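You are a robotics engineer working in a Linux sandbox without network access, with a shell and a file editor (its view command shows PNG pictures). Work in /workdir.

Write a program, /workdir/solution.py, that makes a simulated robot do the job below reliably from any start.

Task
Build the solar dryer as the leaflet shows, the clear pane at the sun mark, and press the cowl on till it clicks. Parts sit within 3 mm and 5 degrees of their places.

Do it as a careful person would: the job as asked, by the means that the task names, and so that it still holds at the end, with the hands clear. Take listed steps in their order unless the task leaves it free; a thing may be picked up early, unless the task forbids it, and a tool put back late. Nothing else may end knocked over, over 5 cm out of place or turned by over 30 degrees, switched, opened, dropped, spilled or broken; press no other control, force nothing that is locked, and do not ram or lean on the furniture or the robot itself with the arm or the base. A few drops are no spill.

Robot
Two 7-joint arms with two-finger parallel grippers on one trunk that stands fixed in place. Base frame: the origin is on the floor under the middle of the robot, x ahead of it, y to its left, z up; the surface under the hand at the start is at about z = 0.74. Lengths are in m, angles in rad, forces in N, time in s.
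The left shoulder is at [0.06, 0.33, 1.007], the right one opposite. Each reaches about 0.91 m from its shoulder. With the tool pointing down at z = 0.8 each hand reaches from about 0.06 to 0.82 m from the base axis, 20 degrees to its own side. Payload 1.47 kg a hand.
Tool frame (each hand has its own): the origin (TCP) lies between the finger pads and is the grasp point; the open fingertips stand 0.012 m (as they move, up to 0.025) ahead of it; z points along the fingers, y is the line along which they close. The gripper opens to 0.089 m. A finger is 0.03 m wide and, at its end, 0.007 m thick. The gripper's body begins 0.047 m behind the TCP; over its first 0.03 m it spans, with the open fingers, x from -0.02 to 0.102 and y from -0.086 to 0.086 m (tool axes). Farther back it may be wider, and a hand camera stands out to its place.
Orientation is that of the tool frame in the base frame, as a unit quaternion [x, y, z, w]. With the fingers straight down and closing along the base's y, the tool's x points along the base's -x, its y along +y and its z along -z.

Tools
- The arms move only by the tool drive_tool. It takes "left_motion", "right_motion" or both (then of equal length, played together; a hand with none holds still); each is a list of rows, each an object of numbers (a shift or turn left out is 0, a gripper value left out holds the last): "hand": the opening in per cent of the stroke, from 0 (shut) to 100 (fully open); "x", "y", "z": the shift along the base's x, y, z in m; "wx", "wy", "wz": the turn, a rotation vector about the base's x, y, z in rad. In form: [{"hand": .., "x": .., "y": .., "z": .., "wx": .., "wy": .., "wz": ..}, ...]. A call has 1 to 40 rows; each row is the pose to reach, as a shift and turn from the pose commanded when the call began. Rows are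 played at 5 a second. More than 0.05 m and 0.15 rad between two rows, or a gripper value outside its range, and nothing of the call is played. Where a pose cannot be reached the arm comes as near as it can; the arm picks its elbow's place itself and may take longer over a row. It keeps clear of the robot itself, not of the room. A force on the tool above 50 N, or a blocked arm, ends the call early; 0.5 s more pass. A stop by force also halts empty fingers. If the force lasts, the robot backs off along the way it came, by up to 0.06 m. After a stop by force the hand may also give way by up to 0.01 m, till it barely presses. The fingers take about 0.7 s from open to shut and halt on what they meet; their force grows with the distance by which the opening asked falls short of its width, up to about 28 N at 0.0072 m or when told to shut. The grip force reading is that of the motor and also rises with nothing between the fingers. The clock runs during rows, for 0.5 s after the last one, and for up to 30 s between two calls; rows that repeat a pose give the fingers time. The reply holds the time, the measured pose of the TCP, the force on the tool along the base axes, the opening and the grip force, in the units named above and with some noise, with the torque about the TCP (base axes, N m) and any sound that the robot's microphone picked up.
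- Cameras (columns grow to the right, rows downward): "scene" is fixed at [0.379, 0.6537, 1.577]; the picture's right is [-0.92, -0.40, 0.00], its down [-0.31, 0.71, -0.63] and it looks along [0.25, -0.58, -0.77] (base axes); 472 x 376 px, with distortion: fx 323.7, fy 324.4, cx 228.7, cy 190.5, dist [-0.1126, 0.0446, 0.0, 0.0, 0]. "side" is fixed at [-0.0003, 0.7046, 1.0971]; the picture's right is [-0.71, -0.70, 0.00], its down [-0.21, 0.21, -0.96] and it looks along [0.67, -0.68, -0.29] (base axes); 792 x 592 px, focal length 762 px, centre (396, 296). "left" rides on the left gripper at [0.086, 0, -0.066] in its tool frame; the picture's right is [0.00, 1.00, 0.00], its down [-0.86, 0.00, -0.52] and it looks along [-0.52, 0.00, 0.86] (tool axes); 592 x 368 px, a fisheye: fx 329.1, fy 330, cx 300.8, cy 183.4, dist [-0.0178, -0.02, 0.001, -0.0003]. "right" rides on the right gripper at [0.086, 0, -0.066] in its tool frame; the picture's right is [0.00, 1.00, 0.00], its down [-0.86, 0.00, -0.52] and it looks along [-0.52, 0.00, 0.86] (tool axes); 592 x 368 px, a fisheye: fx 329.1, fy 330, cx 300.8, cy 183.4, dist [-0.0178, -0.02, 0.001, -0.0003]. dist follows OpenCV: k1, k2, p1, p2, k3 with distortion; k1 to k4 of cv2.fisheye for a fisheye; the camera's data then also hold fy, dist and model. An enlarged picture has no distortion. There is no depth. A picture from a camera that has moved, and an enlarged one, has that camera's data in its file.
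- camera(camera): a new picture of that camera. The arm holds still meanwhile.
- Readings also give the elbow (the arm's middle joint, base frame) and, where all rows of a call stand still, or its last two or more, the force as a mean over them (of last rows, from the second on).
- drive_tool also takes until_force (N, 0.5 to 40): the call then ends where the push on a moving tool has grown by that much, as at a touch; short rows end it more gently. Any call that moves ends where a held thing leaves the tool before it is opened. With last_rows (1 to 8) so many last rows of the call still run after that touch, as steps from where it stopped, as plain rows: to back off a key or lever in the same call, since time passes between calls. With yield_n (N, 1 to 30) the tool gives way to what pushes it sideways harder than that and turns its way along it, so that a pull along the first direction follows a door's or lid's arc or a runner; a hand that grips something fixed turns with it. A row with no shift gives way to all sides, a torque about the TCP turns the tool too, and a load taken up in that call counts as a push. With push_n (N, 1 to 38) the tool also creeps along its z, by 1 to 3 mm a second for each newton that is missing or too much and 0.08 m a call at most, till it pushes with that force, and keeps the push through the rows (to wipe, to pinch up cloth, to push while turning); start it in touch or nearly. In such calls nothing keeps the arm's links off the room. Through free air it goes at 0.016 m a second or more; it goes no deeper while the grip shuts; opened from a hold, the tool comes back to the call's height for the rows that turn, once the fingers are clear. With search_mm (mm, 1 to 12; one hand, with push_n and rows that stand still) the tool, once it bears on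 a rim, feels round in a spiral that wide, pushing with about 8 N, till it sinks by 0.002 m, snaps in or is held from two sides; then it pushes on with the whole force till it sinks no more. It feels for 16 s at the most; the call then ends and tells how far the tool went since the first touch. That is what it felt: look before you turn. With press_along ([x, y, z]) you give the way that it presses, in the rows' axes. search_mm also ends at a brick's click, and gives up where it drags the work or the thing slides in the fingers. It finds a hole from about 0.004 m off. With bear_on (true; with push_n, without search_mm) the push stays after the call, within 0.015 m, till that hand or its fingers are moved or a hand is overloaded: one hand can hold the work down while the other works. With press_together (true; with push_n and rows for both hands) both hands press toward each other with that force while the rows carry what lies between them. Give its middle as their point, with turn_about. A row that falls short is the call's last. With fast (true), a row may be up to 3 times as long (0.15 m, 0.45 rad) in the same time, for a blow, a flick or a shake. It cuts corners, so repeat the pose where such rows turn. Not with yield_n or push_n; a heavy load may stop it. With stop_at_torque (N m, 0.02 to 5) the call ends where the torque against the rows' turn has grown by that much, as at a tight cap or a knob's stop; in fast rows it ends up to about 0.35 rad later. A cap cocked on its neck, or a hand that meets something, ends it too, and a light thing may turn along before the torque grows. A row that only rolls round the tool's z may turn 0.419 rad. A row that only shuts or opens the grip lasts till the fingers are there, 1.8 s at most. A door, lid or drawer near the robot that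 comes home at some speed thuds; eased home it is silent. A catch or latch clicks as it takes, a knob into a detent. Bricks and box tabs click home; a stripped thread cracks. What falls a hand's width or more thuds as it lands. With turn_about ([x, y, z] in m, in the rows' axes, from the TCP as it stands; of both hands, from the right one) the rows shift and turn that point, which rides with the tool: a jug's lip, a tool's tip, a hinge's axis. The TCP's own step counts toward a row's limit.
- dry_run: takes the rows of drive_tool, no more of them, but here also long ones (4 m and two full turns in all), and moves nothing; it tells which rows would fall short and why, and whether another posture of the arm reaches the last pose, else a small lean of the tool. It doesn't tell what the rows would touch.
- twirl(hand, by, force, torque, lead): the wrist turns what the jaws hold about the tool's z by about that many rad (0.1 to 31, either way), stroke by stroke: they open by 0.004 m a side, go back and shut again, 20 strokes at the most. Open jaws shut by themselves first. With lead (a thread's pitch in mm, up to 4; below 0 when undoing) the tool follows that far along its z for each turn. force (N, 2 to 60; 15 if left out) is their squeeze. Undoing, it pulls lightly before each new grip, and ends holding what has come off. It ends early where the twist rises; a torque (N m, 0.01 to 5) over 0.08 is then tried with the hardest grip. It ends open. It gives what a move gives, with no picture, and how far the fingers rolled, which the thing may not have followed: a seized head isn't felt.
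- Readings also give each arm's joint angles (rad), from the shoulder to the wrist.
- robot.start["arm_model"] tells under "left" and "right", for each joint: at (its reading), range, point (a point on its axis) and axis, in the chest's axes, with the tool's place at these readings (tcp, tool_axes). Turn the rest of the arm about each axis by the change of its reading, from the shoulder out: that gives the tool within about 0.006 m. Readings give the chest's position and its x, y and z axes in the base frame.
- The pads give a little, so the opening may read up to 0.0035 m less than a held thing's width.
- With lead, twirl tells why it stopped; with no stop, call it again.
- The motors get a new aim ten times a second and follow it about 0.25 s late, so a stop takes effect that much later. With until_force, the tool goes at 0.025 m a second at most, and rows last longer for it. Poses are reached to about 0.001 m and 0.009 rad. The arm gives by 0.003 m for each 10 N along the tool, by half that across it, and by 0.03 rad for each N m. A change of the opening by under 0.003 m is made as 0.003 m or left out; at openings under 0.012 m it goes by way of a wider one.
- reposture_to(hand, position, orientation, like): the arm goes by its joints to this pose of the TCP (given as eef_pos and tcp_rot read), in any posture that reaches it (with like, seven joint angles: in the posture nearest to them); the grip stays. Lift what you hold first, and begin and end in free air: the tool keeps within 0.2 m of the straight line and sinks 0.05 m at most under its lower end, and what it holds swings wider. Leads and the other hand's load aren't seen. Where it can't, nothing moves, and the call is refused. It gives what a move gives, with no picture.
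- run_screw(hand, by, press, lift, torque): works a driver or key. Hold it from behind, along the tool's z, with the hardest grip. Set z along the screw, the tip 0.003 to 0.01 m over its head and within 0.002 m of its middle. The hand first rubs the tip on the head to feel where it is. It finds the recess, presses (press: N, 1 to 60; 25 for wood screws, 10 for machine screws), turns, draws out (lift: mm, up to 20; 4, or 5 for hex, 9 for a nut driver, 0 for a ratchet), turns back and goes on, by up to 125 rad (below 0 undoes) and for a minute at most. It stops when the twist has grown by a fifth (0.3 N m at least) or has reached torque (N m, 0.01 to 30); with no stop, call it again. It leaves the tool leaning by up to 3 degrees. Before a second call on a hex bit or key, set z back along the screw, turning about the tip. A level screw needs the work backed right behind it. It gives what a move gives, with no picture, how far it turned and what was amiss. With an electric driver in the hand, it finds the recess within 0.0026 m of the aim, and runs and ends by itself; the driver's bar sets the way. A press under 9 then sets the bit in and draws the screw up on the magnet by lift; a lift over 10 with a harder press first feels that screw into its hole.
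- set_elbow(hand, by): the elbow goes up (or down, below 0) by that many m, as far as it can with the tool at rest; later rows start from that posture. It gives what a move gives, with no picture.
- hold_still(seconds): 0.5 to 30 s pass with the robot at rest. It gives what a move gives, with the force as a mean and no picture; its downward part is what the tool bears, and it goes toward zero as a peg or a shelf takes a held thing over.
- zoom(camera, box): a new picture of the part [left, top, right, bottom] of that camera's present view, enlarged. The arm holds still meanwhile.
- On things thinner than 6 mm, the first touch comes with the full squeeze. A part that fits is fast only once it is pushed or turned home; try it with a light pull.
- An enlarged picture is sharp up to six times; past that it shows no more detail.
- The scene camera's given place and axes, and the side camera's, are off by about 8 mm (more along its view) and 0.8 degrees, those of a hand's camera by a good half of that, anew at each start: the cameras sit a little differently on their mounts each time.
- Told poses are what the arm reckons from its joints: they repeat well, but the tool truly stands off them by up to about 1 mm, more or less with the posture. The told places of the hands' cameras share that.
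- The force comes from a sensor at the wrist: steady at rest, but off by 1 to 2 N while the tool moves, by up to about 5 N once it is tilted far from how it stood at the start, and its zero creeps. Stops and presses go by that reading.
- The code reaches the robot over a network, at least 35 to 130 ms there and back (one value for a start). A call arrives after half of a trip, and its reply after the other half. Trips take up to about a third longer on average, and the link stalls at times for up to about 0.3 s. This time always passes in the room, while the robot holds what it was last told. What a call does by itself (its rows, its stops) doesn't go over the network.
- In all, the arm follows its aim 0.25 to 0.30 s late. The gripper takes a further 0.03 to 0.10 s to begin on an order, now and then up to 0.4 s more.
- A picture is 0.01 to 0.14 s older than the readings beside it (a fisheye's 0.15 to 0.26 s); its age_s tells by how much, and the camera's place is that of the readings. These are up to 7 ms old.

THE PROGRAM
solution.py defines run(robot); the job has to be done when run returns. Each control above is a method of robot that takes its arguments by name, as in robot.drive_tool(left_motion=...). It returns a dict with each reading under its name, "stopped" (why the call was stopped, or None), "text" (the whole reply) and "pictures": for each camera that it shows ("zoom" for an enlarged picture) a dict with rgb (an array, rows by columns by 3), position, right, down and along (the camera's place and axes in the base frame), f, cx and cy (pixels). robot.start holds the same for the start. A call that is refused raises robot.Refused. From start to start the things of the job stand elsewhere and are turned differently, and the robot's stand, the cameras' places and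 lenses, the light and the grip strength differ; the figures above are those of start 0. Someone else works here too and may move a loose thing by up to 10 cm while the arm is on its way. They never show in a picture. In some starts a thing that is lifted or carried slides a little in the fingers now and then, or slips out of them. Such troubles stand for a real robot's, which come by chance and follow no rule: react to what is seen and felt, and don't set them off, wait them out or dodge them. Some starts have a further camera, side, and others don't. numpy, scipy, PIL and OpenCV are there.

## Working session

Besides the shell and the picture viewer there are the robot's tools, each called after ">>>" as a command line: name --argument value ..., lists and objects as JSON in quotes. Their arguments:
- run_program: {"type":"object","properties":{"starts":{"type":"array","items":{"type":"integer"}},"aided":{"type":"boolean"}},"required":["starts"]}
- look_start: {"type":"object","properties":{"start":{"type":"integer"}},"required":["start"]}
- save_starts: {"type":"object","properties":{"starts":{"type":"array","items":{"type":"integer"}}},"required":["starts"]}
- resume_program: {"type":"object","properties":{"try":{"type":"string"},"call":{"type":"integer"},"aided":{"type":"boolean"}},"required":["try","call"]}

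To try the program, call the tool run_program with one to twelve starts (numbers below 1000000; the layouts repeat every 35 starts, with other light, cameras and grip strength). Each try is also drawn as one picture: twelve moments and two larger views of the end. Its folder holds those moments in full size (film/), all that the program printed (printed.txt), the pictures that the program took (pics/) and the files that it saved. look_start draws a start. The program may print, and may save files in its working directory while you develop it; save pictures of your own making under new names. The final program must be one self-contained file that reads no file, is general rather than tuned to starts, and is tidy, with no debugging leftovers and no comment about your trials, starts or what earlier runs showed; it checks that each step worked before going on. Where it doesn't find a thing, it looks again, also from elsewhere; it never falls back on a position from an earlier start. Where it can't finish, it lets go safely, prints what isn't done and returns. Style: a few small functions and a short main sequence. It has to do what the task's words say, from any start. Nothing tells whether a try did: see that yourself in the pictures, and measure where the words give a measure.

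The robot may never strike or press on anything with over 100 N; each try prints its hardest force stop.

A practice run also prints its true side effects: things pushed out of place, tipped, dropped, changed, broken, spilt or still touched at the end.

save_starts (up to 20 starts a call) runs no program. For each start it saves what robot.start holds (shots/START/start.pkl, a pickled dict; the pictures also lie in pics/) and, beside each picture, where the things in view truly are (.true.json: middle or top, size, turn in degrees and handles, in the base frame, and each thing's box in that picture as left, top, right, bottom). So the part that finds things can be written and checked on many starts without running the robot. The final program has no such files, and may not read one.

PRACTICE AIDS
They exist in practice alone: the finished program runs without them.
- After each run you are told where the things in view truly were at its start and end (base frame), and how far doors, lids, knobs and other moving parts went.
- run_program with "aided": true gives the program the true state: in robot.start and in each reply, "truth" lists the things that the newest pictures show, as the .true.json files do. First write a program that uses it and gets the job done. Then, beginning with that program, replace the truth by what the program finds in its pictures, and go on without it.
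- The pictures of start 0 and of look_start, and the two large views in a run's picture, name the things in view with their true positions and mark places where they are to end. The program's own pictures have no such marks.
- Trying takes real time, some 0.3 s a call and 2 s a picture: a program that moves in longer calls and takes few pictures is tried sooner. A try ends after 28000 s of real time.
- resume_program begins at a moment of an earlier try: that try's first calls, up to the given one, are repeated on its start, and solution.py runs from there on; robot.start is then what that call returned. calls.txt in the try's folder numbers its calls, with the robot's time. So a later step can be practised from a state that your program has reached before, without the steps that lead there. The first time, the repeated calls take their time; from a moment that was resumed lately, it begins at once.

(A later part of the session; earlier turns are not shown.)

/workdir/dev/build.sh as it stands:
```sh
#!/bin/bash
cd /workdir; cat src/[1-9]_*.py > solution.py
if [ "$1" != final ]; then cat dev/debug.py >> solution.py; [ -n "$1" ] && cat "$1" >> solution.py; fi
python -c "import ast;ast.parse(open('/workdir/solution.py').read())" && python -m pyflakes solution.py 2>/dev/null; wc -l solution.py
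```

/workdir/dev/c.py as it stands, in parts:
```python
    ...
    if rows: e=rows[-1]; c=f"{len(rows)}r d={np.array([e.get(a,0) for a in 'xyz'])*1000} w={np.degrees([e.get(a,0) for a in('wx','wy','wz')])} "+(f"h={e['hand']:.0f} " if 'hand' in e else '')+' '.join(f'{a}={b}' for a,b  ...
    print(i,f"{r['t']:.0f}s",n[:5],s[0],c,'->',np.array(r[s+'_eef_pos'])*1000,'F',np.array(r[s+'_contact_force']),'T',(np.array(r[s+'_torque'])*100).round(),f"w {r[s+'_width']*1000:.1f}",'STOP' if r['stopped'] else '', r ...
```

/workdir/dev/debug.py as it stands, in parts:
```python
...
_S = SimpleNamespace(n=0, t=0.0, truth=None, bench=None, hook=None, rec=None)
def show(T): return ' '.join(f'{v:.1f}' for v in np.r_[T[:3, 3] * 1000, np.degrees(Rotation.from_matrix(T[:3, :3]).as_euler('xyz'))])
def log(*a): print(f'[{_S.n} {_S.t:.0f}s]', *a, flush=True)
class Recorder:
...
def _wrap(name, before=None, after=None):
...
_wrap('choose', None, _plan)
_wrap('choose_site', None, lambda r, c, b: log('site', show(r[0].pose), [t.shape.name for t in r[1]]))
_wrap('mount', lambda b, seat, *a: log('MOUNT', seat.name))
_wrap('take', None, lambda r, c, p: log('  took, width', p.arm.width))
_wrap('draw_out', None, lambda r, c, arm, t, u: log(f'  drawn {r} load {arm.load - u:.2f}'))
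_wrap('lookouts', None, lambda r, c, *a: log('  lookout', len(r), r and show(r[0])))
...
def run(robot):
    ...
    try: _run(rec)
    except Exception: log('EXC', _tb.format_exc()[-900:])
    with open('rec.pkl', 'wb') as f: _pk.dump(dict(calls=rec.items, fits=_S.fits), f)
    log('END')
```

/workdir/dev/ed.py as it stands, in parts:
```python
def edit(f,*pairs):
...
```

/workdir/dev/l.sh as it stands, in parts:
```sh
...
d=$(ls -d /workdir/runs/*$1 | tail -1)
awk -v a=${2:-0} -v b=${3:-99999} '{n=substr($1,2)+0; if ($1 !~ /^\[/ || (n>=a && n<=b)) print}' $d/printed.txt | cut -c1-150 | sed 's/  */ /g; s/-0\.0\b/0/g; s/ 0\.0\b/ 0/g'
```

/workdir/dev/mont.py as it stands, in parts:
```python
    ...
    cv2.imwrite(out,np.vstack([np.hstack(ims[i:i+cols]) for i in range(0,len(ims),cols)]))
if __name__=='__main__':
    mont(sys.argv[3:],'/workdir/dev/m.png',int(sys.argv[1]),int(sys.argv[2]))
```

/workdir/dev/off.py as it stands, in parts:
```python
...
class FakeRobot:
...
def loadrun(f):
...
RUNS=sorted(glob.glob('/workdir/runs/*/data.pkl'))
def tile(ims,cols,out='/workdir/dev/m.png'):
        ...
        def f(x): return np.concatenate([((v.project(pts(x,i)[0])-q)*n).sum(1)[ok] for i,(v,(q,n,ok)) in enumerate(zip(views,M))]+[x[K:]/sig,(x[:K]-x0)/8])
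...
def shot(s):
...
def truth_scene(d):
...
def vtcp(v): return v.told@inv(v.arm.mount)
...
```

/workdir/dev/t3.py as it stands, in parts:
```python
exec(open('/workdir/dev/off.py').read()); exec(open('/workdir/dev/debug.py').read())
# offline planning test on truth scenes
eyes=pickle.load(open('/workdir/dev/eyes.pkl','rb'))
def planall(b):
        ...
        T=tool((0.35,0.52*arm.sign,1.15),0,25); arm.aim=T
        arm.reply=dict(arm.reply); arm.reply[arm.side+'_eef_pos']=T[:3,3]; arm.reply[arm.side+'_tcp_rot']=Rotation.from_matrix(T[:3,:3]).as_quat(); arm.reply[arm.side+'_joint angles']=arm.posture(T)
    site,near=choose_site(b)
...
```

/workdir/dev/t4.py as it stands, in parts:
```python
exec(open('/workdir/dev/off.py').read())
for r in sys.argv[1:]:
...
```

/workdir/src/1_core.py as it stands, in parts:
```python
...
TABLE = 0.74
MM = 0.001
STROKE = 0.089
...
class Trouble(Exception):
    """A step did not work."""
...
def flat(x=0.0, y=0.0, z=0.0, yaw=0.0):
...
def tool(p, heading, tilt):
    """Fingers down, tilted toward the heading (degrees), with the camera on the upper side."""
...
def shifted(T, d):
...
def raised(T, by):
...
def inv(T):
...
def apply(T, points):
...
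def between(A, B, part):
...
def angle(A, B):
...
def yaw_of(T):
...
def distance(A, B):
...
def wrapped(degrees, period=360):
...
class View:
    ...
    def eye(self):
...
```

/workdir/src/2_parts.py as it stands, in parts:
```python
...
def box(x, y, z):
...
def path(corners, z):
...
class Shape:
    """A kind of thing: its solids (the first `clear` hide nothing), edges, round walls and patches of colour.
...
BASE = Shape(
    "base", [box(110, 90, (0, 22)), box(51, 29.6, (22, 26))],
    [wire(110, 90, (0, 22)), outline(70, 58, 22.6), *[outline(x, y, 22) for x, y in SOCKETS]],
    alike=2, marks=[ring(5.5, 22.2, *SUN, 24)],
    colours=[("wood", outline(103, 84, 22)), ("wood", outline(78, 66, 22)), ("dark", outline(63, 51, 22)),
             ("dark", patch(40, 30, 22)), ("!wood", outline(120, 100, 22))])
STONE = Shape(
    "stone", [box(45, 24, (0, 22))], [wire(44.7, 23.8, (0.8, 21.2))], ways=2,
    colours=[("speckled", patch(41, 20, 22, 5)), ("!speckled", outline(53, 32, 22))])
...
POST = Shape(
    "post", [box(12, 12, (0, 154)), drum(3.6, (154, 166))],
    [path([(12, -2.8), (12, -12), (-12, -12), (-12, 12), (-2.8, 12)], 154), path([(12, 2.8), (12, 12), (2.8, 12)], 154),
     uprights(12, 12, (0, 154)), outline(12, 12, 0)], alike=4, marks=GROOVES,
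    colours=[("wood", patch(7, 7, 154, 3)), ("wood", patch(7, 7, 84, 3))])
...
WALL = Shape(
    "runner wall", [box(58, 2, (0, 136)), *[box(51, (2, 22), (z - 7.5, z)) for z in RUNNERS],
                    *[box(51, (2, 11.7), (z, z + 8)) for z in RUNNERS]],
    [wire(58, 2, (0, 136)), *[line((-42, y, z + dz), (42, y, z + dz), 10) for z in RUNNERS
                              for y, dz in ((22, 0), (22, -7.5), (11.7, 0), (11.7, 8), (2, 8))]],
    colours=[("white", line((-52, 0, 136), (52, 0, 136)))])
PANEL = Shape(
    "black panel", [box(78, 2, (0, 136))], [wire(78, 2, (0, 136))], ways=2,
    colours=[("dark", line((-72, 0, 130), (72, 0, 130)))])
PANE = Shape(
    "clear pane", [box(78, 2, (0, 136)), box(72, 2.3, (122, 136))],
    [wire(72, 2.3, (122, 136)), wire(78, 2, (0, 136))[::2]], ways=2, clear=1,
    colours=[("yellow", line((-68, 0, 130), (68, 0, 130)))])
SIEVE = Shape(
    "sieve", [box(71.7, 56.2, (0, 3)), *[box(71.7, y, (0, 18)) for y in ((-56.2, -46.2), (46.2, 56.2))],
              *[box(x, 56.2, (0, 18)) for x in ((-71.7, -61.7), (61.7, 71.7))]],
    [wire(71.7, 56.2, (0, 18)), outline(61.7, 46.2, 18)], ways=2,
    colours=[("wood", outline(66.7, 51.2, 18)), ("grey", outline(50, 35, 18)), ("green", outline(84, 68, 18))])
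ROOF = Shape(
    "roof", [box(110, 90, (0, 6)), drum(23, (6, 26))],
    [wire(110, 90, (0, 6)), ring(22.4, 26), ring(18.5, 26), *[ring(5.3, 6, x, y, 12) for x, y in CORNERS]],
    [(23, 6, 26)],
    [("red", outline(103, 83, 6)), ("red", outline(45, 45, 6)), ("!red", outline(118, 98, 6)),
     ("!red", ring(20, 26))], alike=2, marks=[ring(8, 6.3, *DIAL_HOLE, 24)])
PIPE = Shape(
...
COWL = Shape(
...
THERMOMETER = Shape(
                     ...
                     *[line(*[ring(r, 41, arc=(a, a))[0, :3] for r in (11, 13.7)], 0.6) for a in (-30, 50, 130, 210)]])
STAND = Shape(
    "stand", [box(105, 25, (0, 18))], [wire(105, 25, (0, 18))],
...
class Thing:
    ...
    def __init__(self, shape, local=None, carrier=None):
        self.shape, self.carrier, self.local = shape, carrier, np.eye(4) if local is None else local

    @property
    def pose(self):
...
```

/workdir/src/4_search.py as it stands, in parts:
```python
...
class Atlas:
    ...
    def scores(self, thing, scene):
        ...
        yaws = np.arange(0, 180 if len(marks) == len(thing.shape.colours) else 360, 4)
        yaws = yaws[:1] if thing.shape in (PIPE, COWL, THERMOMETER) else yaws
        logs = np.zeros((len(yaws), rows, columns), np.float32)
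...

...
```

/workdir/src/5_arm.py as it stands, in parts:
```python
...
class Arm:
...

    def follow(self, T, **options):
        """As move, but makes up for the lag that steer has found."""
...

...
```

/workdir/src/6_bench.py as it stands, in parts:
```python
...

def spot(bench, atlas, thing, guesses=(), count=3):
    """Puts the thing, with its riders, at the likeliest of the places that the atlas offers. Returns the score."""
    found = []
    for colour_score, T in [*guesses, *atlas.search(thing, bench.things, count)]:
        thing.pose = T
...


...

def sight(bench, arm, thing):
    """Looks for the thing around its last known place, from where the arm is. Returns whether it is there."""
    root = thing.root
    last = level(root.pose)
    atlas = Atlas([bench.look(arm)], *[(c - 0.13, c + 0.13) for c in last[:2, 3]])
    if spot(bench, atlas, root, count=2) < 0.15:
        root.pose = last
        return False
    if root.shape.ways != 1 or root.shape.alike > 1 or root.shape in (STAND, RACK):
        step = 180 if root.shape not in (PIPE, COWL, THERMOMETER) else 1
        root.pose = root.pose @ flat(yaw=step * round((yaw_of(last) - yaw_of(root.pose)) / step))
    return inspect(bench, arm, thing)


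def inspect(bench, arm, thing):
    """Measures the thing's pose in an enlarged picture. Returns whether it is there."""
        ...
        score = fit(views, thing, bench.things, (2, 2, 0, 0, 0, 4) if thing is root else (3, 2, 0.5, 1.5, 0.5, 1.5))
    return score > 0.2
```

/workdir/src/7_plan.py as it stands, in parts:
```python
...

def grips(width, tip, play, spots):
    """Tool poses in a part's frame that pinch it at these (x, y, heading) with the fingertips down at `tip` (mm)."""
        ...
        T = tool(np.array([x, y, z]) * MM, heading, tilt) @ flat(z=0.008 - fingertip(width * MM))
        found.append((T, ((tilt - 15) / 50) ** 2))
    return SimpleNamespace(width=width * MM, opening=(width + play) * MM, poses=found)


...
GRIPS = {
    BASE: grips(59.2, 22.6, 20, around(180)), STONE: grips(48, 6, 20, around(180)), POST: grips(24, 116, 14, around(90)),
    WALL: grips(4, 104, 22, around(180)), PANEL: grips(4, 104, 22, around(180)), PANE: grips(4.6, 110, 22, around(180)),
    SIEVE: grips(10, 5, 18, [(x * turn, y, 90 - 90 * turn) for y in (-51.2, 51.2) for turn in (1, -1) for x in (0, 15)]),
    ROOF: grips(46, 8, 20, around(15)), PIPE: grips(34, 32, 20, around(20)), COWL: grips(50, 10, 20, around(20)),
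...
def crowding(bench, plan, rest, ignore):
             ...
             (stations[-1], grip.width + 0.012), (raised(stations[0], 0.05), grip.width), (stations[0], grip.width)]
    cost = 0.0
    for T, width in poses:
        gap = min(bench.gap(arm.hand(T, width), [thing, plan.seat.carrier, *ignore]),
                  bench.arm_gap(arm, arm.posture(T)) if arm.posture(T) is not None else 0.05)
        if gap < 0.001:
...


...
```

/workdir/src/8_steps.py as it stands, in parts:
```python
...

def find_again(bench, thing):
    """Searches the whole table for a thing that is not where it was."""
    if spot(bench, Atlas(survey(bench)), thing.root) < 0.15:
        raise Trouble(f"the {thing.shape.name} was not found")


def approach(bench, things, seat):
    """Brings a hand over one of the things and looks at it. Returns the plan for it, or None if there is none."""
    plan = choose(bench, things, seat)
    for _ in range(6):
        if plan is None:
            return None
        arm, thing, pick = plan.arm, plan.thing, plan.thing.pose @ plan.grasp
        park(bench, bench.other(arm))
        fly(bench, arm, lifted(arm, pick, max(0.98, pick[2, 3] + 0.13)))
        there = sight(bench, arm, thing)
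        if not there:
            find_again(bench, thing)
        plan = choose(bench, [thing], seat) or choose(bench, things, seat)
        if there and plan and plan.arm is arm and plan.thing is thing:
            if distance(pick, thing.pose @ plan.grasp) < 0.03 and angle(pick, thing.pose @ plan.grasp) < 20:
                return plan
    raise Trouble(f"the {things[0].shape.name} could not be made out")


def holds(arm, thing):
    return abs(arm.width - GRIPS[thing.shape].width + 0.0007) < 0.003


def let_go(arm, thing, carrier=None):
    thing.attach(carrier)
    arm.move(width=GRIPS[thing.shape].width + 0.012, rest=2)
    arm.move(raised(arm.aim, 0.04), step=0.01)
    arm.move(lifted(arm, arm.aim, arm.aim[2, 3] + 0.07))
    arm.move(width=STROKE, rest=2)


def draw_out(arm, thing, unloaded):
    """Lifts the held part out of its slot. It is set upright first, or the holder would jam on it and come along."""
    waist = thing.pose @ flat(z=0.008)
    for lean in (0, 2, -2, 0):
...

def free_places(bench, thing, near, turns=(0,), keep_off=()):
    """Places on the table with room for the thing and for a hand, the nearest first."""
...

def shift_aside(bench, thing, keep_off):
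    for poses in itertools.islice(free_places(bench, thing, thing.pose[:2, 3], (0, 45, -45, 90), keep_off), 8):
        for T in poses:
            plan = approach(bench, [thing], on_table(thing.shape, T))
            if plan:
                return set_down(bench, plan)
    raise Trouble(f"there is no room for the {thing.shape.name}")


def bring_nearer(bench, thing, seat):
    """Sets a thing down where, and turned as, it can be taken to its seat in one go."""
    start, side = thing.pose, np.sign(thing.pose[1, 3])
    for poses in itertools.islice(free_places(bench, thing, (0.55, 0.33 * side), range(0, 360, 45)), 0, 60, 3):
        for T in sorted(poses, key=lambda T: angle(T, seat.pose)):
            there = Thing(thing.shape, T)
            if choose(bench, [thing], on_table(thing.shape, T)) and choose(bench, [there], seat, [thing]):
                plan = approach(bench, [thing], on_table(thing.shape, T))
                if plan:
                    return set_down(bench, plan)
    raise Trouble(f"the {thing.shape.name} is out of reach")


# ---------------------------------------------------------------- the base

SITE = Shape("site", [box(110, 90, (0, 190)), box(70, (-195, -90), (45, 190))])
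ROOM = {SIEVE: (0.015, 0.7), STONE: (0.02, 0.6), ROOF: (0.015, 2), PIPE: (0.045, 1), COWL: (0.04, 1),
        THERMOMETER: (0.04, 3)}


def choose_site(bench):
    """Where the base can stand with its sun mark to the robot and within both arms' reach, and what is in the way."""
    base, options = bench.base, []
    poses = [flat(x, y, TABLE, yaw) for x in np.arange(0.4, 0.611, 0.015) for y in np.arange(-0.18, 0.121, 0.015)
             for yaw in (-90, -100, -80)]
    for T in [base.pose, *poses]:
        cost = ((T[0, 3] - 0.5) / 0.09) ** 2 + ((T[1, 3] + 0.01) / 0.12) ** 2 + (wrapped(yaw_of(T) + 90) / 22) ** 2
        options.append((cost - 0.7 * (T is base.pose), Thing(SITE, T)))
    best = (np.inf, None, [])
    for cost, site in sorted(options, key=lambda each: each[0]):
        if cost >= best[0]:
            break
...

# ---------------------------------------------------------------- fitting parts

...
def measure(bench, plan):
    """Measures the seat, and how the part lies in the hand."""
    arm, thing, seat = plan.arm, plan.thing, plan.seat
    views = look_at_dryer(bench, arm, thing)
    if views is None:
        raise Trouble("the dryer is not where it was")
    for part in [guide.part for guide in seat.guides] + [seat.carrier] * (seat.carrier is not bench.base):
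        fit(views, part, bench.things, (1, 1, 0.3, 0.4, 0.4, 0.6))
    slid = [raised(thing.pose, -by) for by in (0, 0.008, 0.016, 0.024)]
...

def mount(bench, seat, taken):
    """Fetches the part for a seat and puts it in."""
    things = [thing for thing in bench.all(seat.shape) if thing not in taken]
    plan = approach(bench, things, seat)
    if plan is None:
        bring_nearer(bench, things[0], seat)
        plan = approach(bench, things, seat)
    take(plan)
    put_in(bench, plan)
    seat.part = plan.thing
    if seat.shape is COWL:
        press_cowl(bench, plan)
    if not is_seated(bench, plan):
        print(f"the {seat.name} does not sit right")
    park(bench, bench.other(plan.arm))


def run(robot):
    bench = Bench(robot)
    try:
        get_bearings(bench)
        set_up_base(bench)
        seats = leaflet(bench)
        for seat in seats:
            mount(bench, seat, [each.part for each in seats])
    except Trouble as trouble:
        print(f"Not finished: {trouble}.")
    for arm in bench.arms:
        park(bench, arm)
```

```bash
cd /workdir && cp -r src dev/src_ctx3 && python - <<'EOF'
import sys; sys.path.insert(0,'dev'); from ed import *
edit('5_arm.py',
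'''    def follow(self, T, **options):''','''    def settle(self):
        self.reply = self.robot.hold_still(seconds=0.5)

    def follow(self, T, **options):''')
edit('6_bench.py',
'''def sight(bench, arm, thing):
    """Looks for the thing around its last known place, from where the arm is. Returns whether it is there."""
    root = thing.root
    last = level(root.pose)
    atlas = Atlas([bench.look(arm)], *[(c - 0.13, c + 0.13) for c in last[:2, 3]])
    if spot(bench, atlas, root, count=2) < 0.15:
        root.pose = last
        return False
    if root.shape.ways != 1 or root.shape.alike > 1 or root.shape in (STAND, RACK):
        step = 180 if root.shape not in (PIPE, COWL, THERMOMETER) else 1
        root.pose = root.pose @ flat(yaw=step * round((yaw_of(last) - yaw_of(root.pose)) / step))
    return inspect(bench, arm, thing)
''','''def spot_again(bench, atlas, thing):
    """Finds a thing anew, and keeps it turned as before where its colours don't tell. Returns whether it is there."""
    last = level(thing.pose)
    found = spot(bench, atlas, thing, count=2) > 0.15
    step = 1 if thing.shape in ROUND else 180
    thing.pose = thing.pose @ flat(yaw=step * round((yaw_of(last) - yaw_of(thing.pose)) / step)) if found else last
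    return found


def sight(bench, arm, thing):
    """Looks for the thing around its last known place, from where the arm is. Returns whether it is there."""
    if thing.root is bench.base and inspect(bench, arm, thing, 0.45):
        return True
    atlas = Atlas([bench.look(arm)], *[(c - 0.13, c + 0.13) for c in thing.root.pose[:2, 3]])
    return spot_again(bench, atlas, thing.root) and inspect(bench, arm, thing)
''',
'''def inspect(bench, arm, thing):''','''def inspect(bench, arm, thing, enough=0.2):''',
'''    return score > 0.2
''','''    return score > enough
''',
'''def spot(bench, atlas, thing, guesses=(), count=3):''','''def spot(bench, atlas, thing, count=3):''',
'''[*guesses, *atlas.search(thing, bench.things, count)]''','''atlas.search(thing, bench.things, count)''')
edit('4_search.py','''thing.shape in (PIPE, COWL, THERMOMETER)''','''thing.shape in ROUND''')
edit('2_parts.py','''STAND = Shape(''','''ROUND = (PIPE, COWL, THERMOMETER)
STAND = Shape(''')
edit('7_plan.py',
'''def grips(width, tip, play, spots):''','''def grips(width, tip, play, spots, best_tilt=15, leeway=50):''',
'''((tilt - 15) / 50) ** 2''','''((tilt - best_tilt) / leeway) ** 2''',
'''    BASE: grips(59.2, 22.6, 20, around(180)), STONE: grips(48, 6, 20, around(180)), POST: grips(24, 116, 14, around(90)),
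    WALL: grips(4, 104, 22, around(180)), PANEL: grips(4, 104, 22, around(180)), PANE: grips(4.6, 110, 22, around(180)),
''','''    BASE: grips(59.2, 22.6, 9, around(180), best_tilt=0, leeway=10),
    STONE: grips(48, 6, 20, around(180)), POST: grips(24, 116, 14, around(90)), PANE: grips(4.6, 110, 22, around(180)),
    WALL: grips(4, 104, 22, around(180)), PANEL: grips(4, 104, 22, around(180)),
''',
'''    cost = 0.0
    for T, width in poses:
''','''    cost, other = 0.0, bench.other(arm)
    parked = other.limbs(other.posture(other.home))
    for T, width in poses:
''',
'''bench.arm_gap(arm, arm.posture(T)) if''','''bench.arm_gap(arm, arm.posture(T), parked) if''')
between('8_steps.py','def find_again','def free_places','''def find_again(bench, thing):
    """Searches the whole table for a thing that is not where it was."""
    if not spot_again(bench, Atlas(survey(bench)), thing.root):
        raise Trouble(f"the {thing.shape.name} was not found")


def approach(bench, things, seat):
    """Brings a hand over one of the things and looks at it. Returns the plan for it, or None if there is none."""
    plan = choose(bench, things, seat)
    for _ in range(6):
        if plan is None:
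            return None
        arm, thing, pick = plan.arm, plan.thing, plan.thing.pose @ plan.grasp
        park(bench, bench.other(arm))
        fly(bench, arm, lifted(arm, pick, max(0.98, pick[2, 3] + 0.13)))
        there = sight(bench, arm, thing)
        if not there:
            find_again(bench, thing)
        plan = choose(bench, [thing], seat) or choose(bench, things, seat)
        if there and plan and plan.arm is arm and plan.thing is thing:
            if distance(pick, thing.pose @ plan.grasp) < 0.03 and angle(pick, thing.pose @ plan.grasp) < 20:
                return plan
    raise Trouble(f"the {things[0].shape.name} could not be made out")


def holds(arm, thing):
    width = GRIPS[thing.shape].width
    return abs(arm.width - width + 0.0007) < min(0.003, width / 2)


def open_and_rise(arm, width):
    arm.move(width=width, rest=2)
    arm.move(raised(arm.aim, 0.04), step=0.01)
    arm.move(lifted(arm, arm.aim, arm.aim[2, 3] + 0.07))


def let_go(arm, thing, carrier=None):
    thing.attach(carrier)
    open_and_rise(arm, GRIPS[thing.shape].width + 0.012)


def close_on(bench, plan):
    """Comes down on the thing, with a last look from close by, and grips it. Returns the load on the empty hand."""
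    arm, thing, grip = plan.arm, plan.thing, GRIPS[plan.thing.shape]
    seen = thing.pose @ plan.grasp
    arm.move(raised(seen, arm.aim[2, 3] - seen[2, 3]), width=grip.opening)
    arm.move(raised(seen, 0.06), step=0.03, rest=2)
    unloaded, there = arm.load, inspect(bench, arm, thing)
    pick = thing.pose @ plan.grasp
    if not there or angle(seen, pick) > 15:
        raise Trouble(f"the {thing.shape.name} has moved")
    if arm.move(pick, step=0.005, force=7) or distance(arm.pose, pick) < 0.002:
        if thing.shape is BASE:
            arm.move(raised(arm.aim, -0.007), step=0.001, force=4)
            arm.move(raised(arm.aim, fingertip(grip.width) - fingertip(grip.opening) + 0.0005))
        arm.move(width=0, rest=4)
    if not holds(arm, thing):
        open_and_rise(arm, grip.opening)
        raise Trouble(f"the {thing.shape.name} was not gripped")
    thing.origin = Seat("place", thing.shape, thing.carrier, thing.local, 16 if thing.carrier else 0)
    thing.carrier, thing.local = arm, inv(plan.grasp)
    return unloaded


def draw_out(arm, thing, unloaded):
    """Lifts the held part out of its slot. It is set upright first, or the holder would jam on it and come along."""
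    waist = thing.pose @ flat(z=0.008)
    for lean in (0, 2, -2, 0):
        upright = flat(*waist[:3, 3], yaw_of(waist)) @ pose(w=(np.radians(lean), 0, 0)) @ flat(z=-0.008)
        arm.move(upright @ inv(thing.local), step=0.003)
        arm.move(raised(arm.aim, 0.021), step=0.003, rest=3)
        if arm.load - unloaded < 2.4:
            return
        arm.move(raised(arm.aim, -0.021), step=0.003)
    let_go(arm, thing, thing.origin.carrier)
    raise Trouble(f"the {thing.shape.name} is stuck")


def take(bench, plan):
    """Grips the thing and lifts it a little."""
    arm, thing = plan.arm, plan.thing
    unloaded = close_on(bench, plan)
    if thing.origin.carrier:
        draw_out(arm, thing, unloaded)
    else:
        arm.move(raised(arm.aim, 0.02), step=0.005)
    check_held(arm, thing)


def check_held(arm, thing):
    if not holds(arm, thing):
        raise Trouble(f"the {thing.shape.name} slipped out")


def carry(bench, arm, thing, goal):
    """Takes the held thing to the pose `goal`, and comes down on it by feel."""
    goal = goal @ inv(thing.local)
    way = carrying_way(bench, arm, thing, goal)
    for T in [*way[:-1:12], way[-1]]:
        there = arm.move(T, step=0.03)
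        check_held(arm, thing)
        if not (there or arm.swing(T)):
            raise Trouble(f"the {thing.shape.name} was not carried through")
    arm.lag = np.zeros(3)
    if arm.aim[2, 3] > goal[2, 3] + 0.06:
        arm.move(raised(goal, 0.05), step=0.025)
    if not arm.move(goal, step=0.005, force=6):
        check_held(arm, thing)
        arm.move(raised(arm.aim, 0.015))


def set_down(bench, plan):
    """Puts the held thing on the table, or back into the slot that it came from."""
    arm, thing, seat = plan.arm, plan.thing, plan.seat
    carry(bench, arm, thing, seat.stations(plan.turn)[0])
    if seat.depth:
        lower_in(plan, seat.pose, probes(12, 0.001))
    else:
        arm.move(raised(arm.aim, -0.04), step=0.002, force=4)
    let_go(arm, thing, seat.carrier)
    thing.pose = seat.pose @ plan.turn


def move_to(bench, thing, T):
    """Moves a thing to another place on the table. Returns whether a hand could do that."""
    plan = approach(bench, [thing], on_table(thing.shape, T))
    if plan:
        take(bench, plan)
        set_down(bench, plan)
    return plan is not None


def on_table(shape, T):
    return Seat("table", shape, None, T)


''')
between('8_steps.py','def shift_aside','# ---------------------------------------------------------------- fitting parts','''def shift_aside(bench, thing, keep_off):
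    places = itertools.islice(free_places(bench, thing, thing.pose[:2, 3], (0, 45, -45, 90), keep_off), 12)
    if not any(move_to(bench, thing, T) for poses in places for T in poses):
        raise Trouble(f"there is no room for the {thing.shape.name}")


def bring_nearer(bench, thing, seat):
    """Sets a thing down where, and turned as, it can be taken to its seat in one go."""
    places = free_places(bench, thing, (0.55, 0.33 * np.sign(thing.pose[1, 3])), range(0, 360, 45))
    for poses in itertools.islice(places, 0, 0 if thing.carrier else 60, 3):
        for T in sorted(poses, key=lambda T: angle(T, seat.pose)):
            if choose(bench, [Thing(thing.shape, T)], seat, [thing]) and move_to(bench, thing, T):
                return
    raise Trouble(f"the {thing.shape.name} is out of reach")


# ---------------------------------------------------------------- the base

SITE = Shape("site", [box(110, 90, (0, 190)), box(70, (-195, -90), (45, 190))])
ROOM = {SIEVE: (0.015, 0.7), STONE: (0.02, 0.6), ROOF: (0.015, 2), PIPE: (0.045, 1), COWL: (0.04, 1),
        THERMOMETER: (0.04, 3)}


def track(start, end):
    """The room that the base needs to be slid from start to end and turned there."""
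    there = shifted(start, end[:3, 3] - start[:3, 3])
    legs = [(start, there), [between(there, end, part) for part in np.linspace(0, 1, 9)]]
    return Thing(Shape("track", [np.vstack([apply(inv(end) @ T, BASE.corners) for T in leg]) / MM for leg in legs]), end)


def clearing_cost(things):
    return sum(ROOM.get(thing.shape, (0, np.inf))[1] for thing in things)


def choose_site(bench):
    """Where the base can stand with its sun mark to the robot and within both arms' reach.

    Returns that place, the track to it, and the things that are in the way."""
    base, options = bench.base, []
    play = {thing: min(0.01, base.gap(thing) - 0.002) for thing in bench.things if thing is not base}
    poses = [flat(x, y, TABLE, yaw) for x in np.arange(0.4, 0.611, 0.015) for y in np.arange(-0.18, 0.121, 0.015)
             for yaw in (-90, -100, -80)]
    for T in [base.pose, *poses]:
        cost = ((T[0, 3] - 0.5) / 0.09) ** 2 + ((T[1, 3] + 0.01) / 0.12) ** 2 + (wrapped(yaw_of(T) + 90) / 22) ** 2
        options.append((cost - 0.7 * (T is base.pose), Thing(SITE, T)))
    best, least = None, np.inf
    for cost, site in sorted(options, key=lambda each: each[0]):
        if cost >= least:
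            break
        near = [thing for thing in play if site.gap(thing) < ROOM.get(thing.shape, [0.025])[0]]
        if cost + clearing_cost(near) < least and bench.gap(site, bench.things) > 0.01:
            way = track(base.pose, site.pose)
            near += [thing for thing in play if thing not in near and way.gap(thing) < play[thing]]
            on_table = bench.table[bench.atlas.cells(apply(site.pose, BASE.corners))].all()
            if cost + clearing_cost(near) < least and on_table and bench.gap(way, bench.things) > 0:
                best, least = (site, way, near), cost + clearing_cost(near)
    if best is None:
        raise Trouble("there is no room for the base")
    return best


def slide_base(bench, site):
    """Slides the base over the table to the site and turns it there, holding it by the stone's frame."""
    base, plan = bench.base, approach(bench, [bench.base], on_table(BASE, site))
    if plan is None:
        raise Trouble("the base is out of reach")
    arm, start = plan.arm, base.pose
    close_on(bench, plan)
    start = base.pose
    for T in (start, shifted(start, site[:3, 3] - start[:3, 3]), site):
        if not (arm.move(raised(T @ inv(base.local), 0.002), step=0.01, force=15) and holds(arm, base)):
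            break
    arm.move(raised(arm.aim, -0.002))
    let_go(arm, base)
    base.pose = level(base.pose)
    if not sight(bench, arm, base):
        find_again(bench, base)


def set_up_base(bench):
    """Turns the base's sun mark to the robot, so that the sieves can be slid in."""
    for _ in range(8):
        site, way, in_the_way = choose_site(bench)
        if in_the_way:
            shift_aside(bench, in_the_way[0], [site, way])
        elif distance(site.pose, bench.base.pose) > 0.008 or angle(site.pose, bench.base.pose) > 4:
            slide_base(bench, site.pose)
        else:
            return
    raise Trouble("the base could not be set up")


''')
edit('8_steps.py','''    arm, start = plan.arm, base.pose
    close_on(bench, plan)
    start = base.pose
''','''    close_on(bench, plan)
    arm, start = plan.arm, base.pose
''',
'''    arm, thing, seat = plan.arm, plan.thing, plan.seat
    views = look_at_dryer(bench, arm, thing)
    if views is None:
''','''    arm, thing, seat = plan.arm, plan.thing, plan.seat
    arm.settle()
    check_held(arm, thing)
    views = look_at_dryer(bench, arm, thing)
    if views is None:
''')
between('8_steps.py','def mount(',None,'''def mount(bench, seat, taken):
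    """Fetches the part for a seat, puts it in and checks it."""
    things = [seat.part] if seat.part else [thing for thing in bench.all(seat.shape) if thing not in taken]
    plan = approach(bench, things, seat)
    if plan is None:
        bring_nearer(bench, things[0], seat)
        plan = approach(bench, things, seat)
    if plan is None:
        raise Trouble(f"the {seat.name} is out of reach")
    take(bench, plan)
    put_in(bench, plan)
    seat.part = plan.thing
    if seat.shape is COWL:
        press_cowl(bench, plan)
    if not is_seated(bench, plan):
        print(f"the {seat.name} does not sit right")
    park(bench, bench.other(plan.arm))


# ---------------------------------------------------------------- the job

def free_hands(bench):
    """Puts back what a hand holds, or notes where it may have fallen, and takes both hands out of the way."""
    for thing in [thing for thing in bench.things if thing.carrier in bench.arms]:
        arm, origin = thing.carrier, thing.origin
        with contextlib.suppress(Trouble):
            park(bench, bench.other(arm))
            arm.settle()
            check_held(arm, thing)
            set_down(bench, SimpleNamespace(arm=arm, thing=thing, seat=origin, turn=np.eye(4)))
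        if thing.carrier is arm:
            arm.move(raised(arm.aim, -0.3 * holds(arm, thing)), step=0.005, force=5)
            let_go(arm, thing)
            if origin.carrier and distance(level(thing.pose), level(origin.pose)) < 0.02:
                thing.carrier, thing.local = origin.carrier, origin.local
            else:
                thing.pose = level(thing.pose)
    for arm in bench.arms:
        with contextlib.suppress(Trouble):
            park(bench, arm)


def look_for_base(bench):
    base = bench.base
    arm = min(bench.arms, key=lambda arm: distance(arm.home, base.pose))
    over = flat(*base.pose[:3, 3], arm.heading_to(base.pose[:3, 3])) @ tool((-0.16, 0, 0.36), 0, 38)
    fly(bench, arm, over)
    if not sight(bench, arm, base):
        find_again(bench, base)


def insist(bench, step, *arguments):
    """Does a step; if that goes wrong, frees the hands, looks again and starts the step anew."""
    for tries_left in range(4, -1, -1):
        try:
            return step(bench, *arguments)
        except Trouble as trouble:
            if not tries_left:
                raise
            print(f"Trying again: {trouble}.")
            free_hands(bench)
            with contextlib.suppress(Trouble):
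                look_for_base(bench)


def run(robot):
    bench, seats = Bench(robot), []
    try:
        get_bearings(bench)
        seats = leaflet(bench)
        insist(bench, set_up_base)
        for seat in seats:
            insist(bench, mount, seat, [each.part for each in seats])
        print("The solar dryer is built.")
    except Trouble as trouble:
        print(f"Stopped: {trouble}. Not done: {', '.join(seat.name for seat in seats if not seat.part) or 'all'}.")
    free_hands(bench)
''')
edit('2_parts.py','''        self.shape, self.carrier, self.local = shape, carrier, np.eye(4) if local is None else local
''','''        self.shape, self.carrier, self.local = shape, carrier, np.eye(4) if local is None else local
        self.origin = None
''')
edit('8_steps.py','''            on_table = bench.table''','''            on_top = bench.table''','''least and on_table and''','''least and on_top and''')
edit('/workdir/dev/debug.py',
'''def log(*a): print(f'[{_S.n} {_S.t:.0f}s]', *a, flush=True)''',
'''_LOG = []
import builtins as _bi
def log(*a): _LOG.append(' '.join(str(x) for x in (f'[{_S.n} {_S.t:.0f}s]', *a)))
def print(*a): log('!!', *a); _bi.print(f'[{_S.n}]', *a, flush=True)''',
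'''log('site', show(r[0].pose), [t.shape.name for t in r[1]]))''','''log('site', show(r[0].pose), [t.shape.name for t in r[2]]))''',
'''_wrap('take', None, lambda r, c, p: log(''','''_wrap('close_on', None, lambda r, c, b, p: log(''',
'''log(f'  drawn {r} load''','''log(f'  drawn load''',
'''    except Exception: log('EXC', _tb.format_exc()[-900:])''','''    except Exception: print('EXC', _tb.format_exc()[-900:])''',
'''    log('END')''','''    log('END')
    with open('log.txt', 'w') as f: f.write('\\n'.join(_LOG) + '\\n')''')
edit('/workdir/dev/l.sh','printed.txt','log.txt')
EOF
dev/build.sh; grep -n "def truth_scene" -A3 dev/off.py | head -3; ls shots; ls runs/*/data.pkl
```

```text
1653 solution.py
93:def truth_scene(d):
94-    S=[]
95-    for shape,n in((BASE,'dryer base'),(STONE,'heat stone'),(SIEVE,'drying sieve'),(ROOF,'dryer roof'),(PIPE,'chimney pipe'),(COWL,'chimney cowl'),(THERMOMETER,'stem thermo')):
0
1
10
11
12
13
14
15
16
17
18
19
2
3
4
5
6
7
8
9
runs/008_start5/data.pkl
runs/009_start0/data.pkl
runs/009_start1/data.pkl
runs/009_start10/data.pkl
runs/009_start11/data.pkl
runs/009_start14/data.pkl
runs/009_start8/data.pkl
```

```bash
cd /workdir && python - <<'EOF'
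import sys; sys.path.insert(0,'dev'); from ed import *
edit('6_bench.py','''    if thing.root is bench.base and inspect(bench, arm, thing, 0.45):
        return True
''','''    built = thing.root is bench.base and any(other.carrier is bench.base for other in bench.things)
    if built and inspect(bench, arm, thing, 0.45):
        return True
''')
EOF
cat > dev/t5.py <<'EOF'
exec(open('/workdir/dev/off.py').read())
# offline planning on the truth of all saved starts
d0=loadrun(RUNS[1]); eyes=pickle.load(open('/workdir/dev/eyes.pkl','rb'))
for v in d0['S']: v.hands=[Thing(hand_shape(STROKE),vtcp(v))]
for h,a in d0['arms'].items(): a.eye_error=eyes[RUNS[1],h]
atlas=Atlas(d0['S']); table,_=atlas.ground(truth_scene(d0))
def mk(s):
    d=shot(s); b=Bench(FakeRobot(d['start'])); b.things=truth_scene(d); b.atlas,b.table,b.heights=atlas,table,np.zeros(table.shape,np.float32)
    for arm in b.arms:
        T=arm.home; arm.aim=T
        arm.reply=dict(arm.reply); arm.reply[arm.side+'_eef_pos']=T[:3,3]; arm.reply[arm.side+'_tcp_rot']=Rotation.from_matrix(T[:3,:3]).as_quat(); arm.reply[arm.side+'_joint angles']=arm.posture(T)
    return b
def draw(im,t,col,T=None):
    for so in t.shape.solids[:2]:
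        P=apply(t.pose if T is None else T,so.points); uv=np.c_[(0.7-P[:,1])*330,(1.05-P[:,0])*330].astype(np.int32)
        cv2.polylines(im,[cv2.convexHull(uv)],True,col,1)
def planall(b,full=True):
    out=[]; im=np.full((290,480,3),255,np.uint8)
    for t in b.things: draw(im,t,(0,0,0))
    for _ in range(8):
        site,way,near=choose_site(b)
        if not near: break
        t=near[0]; T=next(free_places(b,t,t.pose[:2,3],(0,45,-45,90),[site,way]))[0]; p=choose(b,[t],on_table(t.shape,T))
        out.append(f'shift {t.shape.name} {distance(T,t.pose)*100:.0f}cm {p and round(p.cost,2)}'); t.pose=T; draw(im,t,(0,160,0))
    draw(im,site,(255,0,0)); draw(im,way,(0,0,255))
    p=choose(b,[b.base],on_table(BASE,site.pose))
    out.append(f'base {show(b.base.pose)[[0,1,5]].round()} -> {show(site.pose)[[0,1,5]].round()} {p and (p.arm.side[0],round(p.cost,2))}'); b.base.pose=site.pose
    seats=leaflet(b)
    for s in seats if full else []:
        things=[t for t in b.all(s.shape) if t not in [e.part for e in seats]]
        p=choose(b,things,s); t=p.thing if p else things[0]
        out.append(f'{s.name[:3]}:{p.arm.side[0]}{p.cost:.1f}' if p else f'{s.name}:NONE')
        t.carrier=s.carrier; t.local=s.local; s.part=t
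    return out,im
if __name__=='__main__':
    ims=[]
    for s in map(int,sys.argv[2:]):
        t0=time.time()
        try:
            out,im=planall(mk(s),sys.argv[1]=='1'); cv2.putText(im,str(s),(5,20),0,.7,(0,0,0)); ims.append(im)
        except Exception as e: out=[repr(e)]
        print(s,' '.join(out),f'({time.time()-t0:.0f}s)',flush=True)
    tile(ims,4)
EOF
timeout 570 python dev/t5.py 0 $(seq 0 19)
```

```text
0 shift sieve 19cm 0.25 base [ 681.  -62. -177.] -> [490. -45. -90.] ('r', np.float64(0.25)) (2s)
1 base [549. -58. -91.] -> [549. -58. -91.] ('l', np.float64(0.15)) (0s)
2 base [ 629. -103.  -82.] -> [ 505.  -90. -100.] ('r', np.float64(0.17)) (1s)
3 shift sieve 7cm 0.15 shift sieve 2cm 0.26 base [565.  15.   2.] -> [490.  30. -90.] ('l', np.float64(0.25)) (4s)
4 base [557.  -1. -85.] -> [557.  -1. -85.] ('l', np.float64(0.15)) (0s)
5 shift sieve 36cm 0.42 base [ 689. -140.   81.] -> [490. -45. -90.] ('r', np.float64(0.38)) (3s)
6 shift sieve 9cm 0.16 shift sieve 30cm 0.27 base [696. -42. -91.] -> [505. -15. -90.] ('r', np.float64(0.26)) (4s)
7 base [ 578. -117.  -95.] -> [ 578. -117.  -95.] ('r', np.float64(0.15)) (1s)
8 shift stone 31cm 0.22 shift thermometer 12cm 0.16 base [647. -99. -90.] -> [505. -60. -90.] ('r', np.float64(0.15)) (10s)
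9 shift sieve 43cm 0.4 shift sieve 41cm 0.34 base [ 692. -139.  -94.] -> [ 490. -105.  -90.] ('r', np.float64(0.16)) (11s)
10 base [422. -55.  84.] -> [580. -45. -80.] ('r', np.float64(0.35)) (2s)
11 shift sieve 48cm 0.29 shift sieve 46cm 0.3 base [ 629. -104.  -97.] -> [505. -90. -90.] ('r', np.float64(0.16)) (8s)
12 base [645.   0. -90.] -> [505. -15. -90.] ('l', np.float64(0.15)) (0s)
13 base [617.  -5. -90.] -> [617.  -5. -90.] ('l', np.float64(0.15)) (1s)
14 base [657. -10. -85.] -> [505. -15. -90.] ('r', np.float64(0.16)) (0s)
15 shift sieve 31cm 0.39 base [608. -51. -88.] -> [505. -45. -90.] ('l', np.float64(0.15)) (2s)
16 shift sieve 36cm 0.36 base [ 485. -159. -178.] -> [460. -60. -90.] ('r', np.float64(0.27)) (4s)
17 base [705.  -7. -92.] -> [505.  15. -90.] ('r', np.float64(1.31)) (0s)
18 shift sieve 24cm 0.37 base [689. -58. -80.] -> [ 505. -105.  -90.] ('r', np.float64(0.17)) (3s)
19 shift sieve 16cm 0.38 base [663.   4. -88.] -> [505.   0. -90.] ('l', np.float64(0.17)) (2s)
```

View /workdir/dev/m.png

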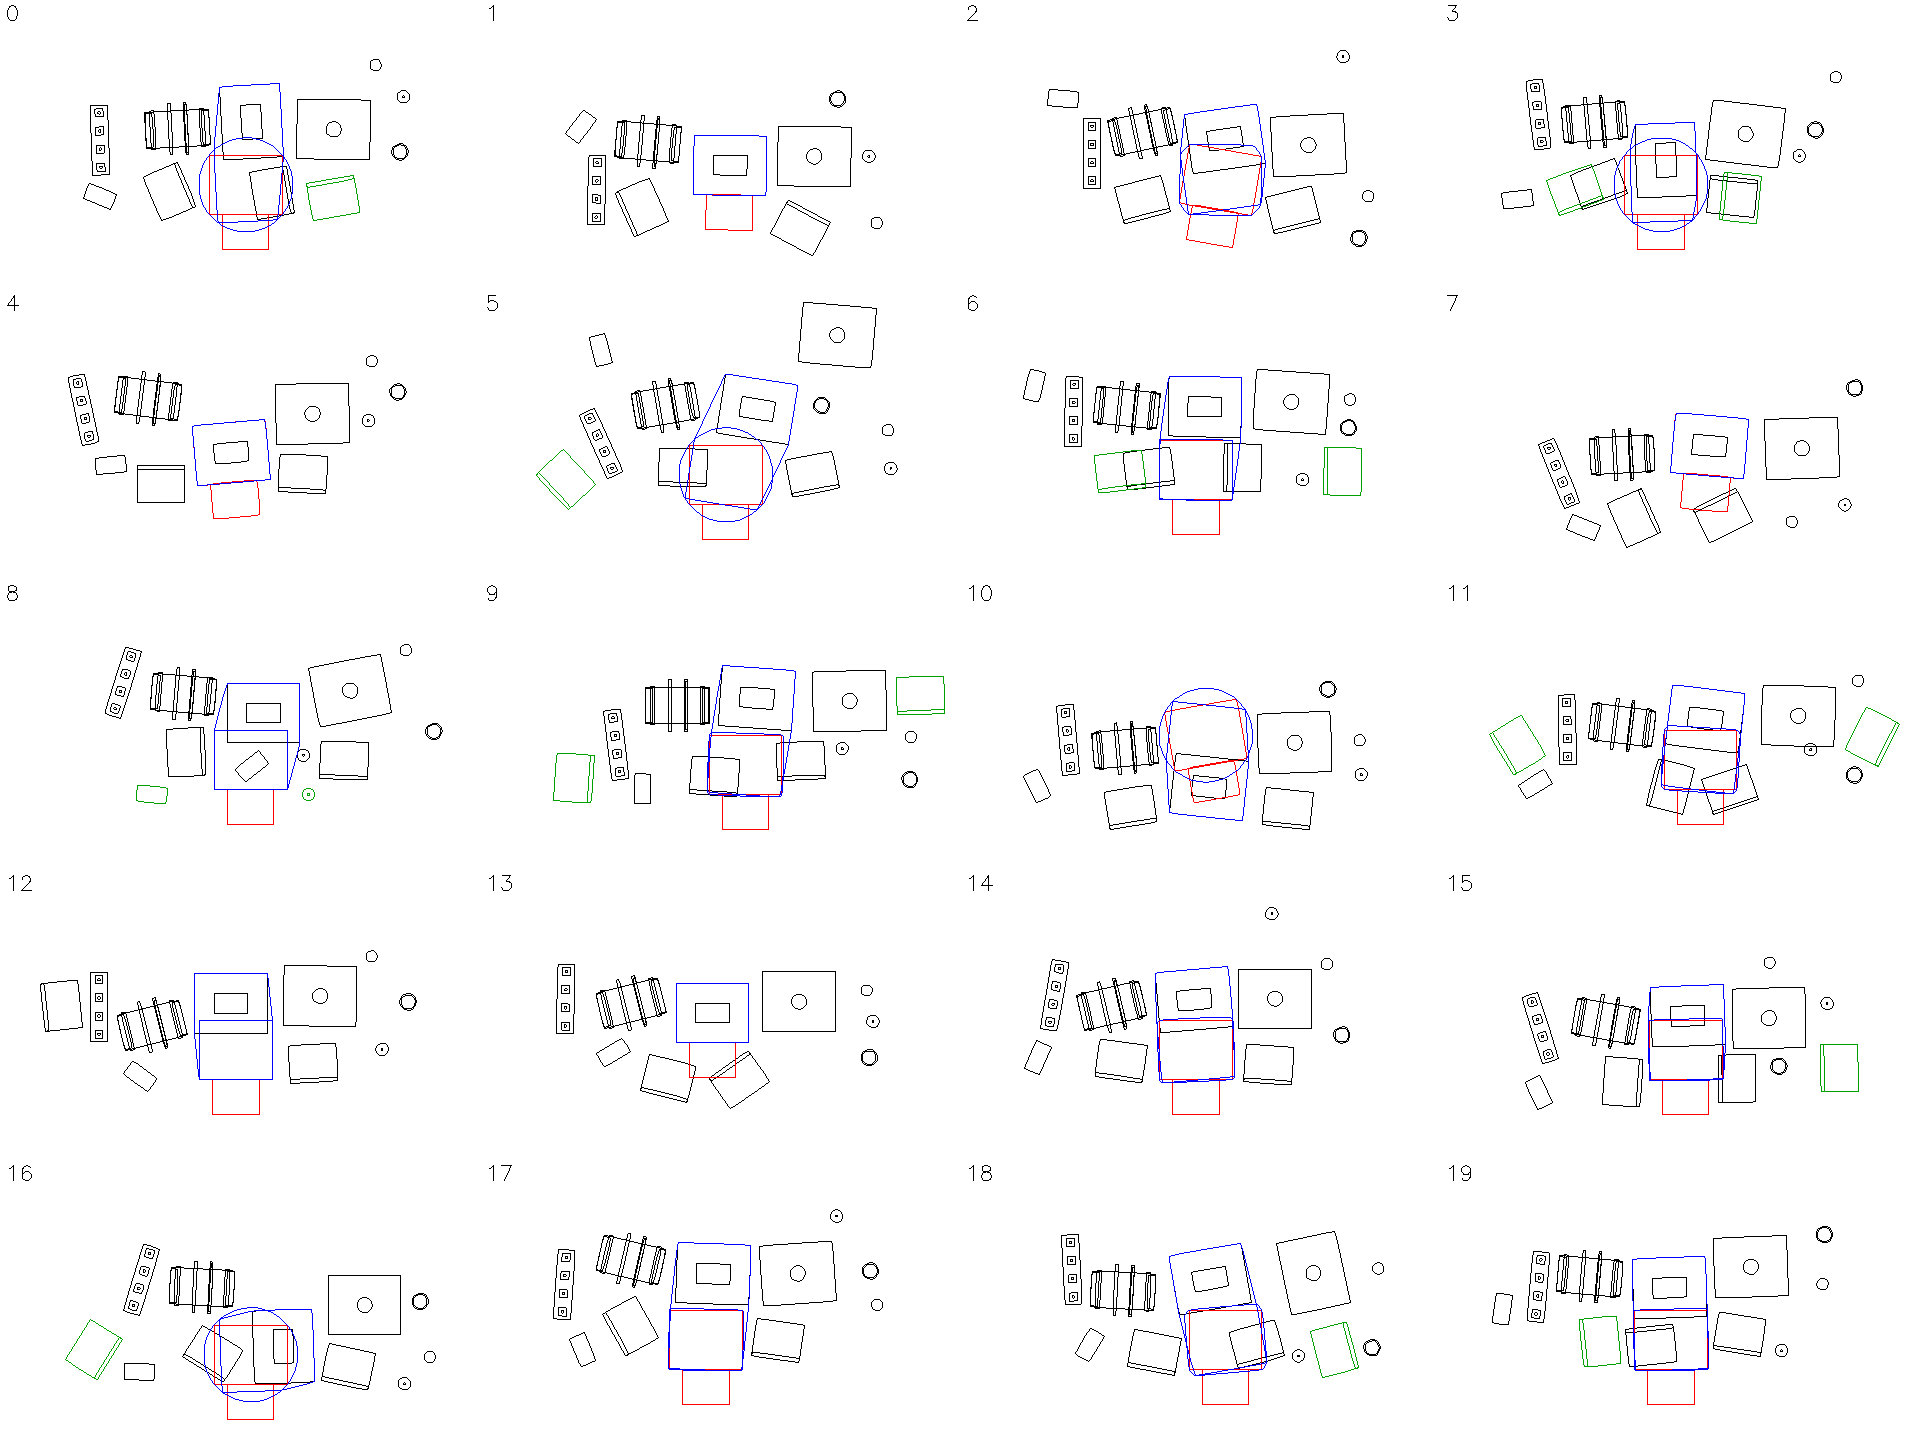

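```bash
cd /workdir && dev/build.sh
```

```text
1654 solution.py
```

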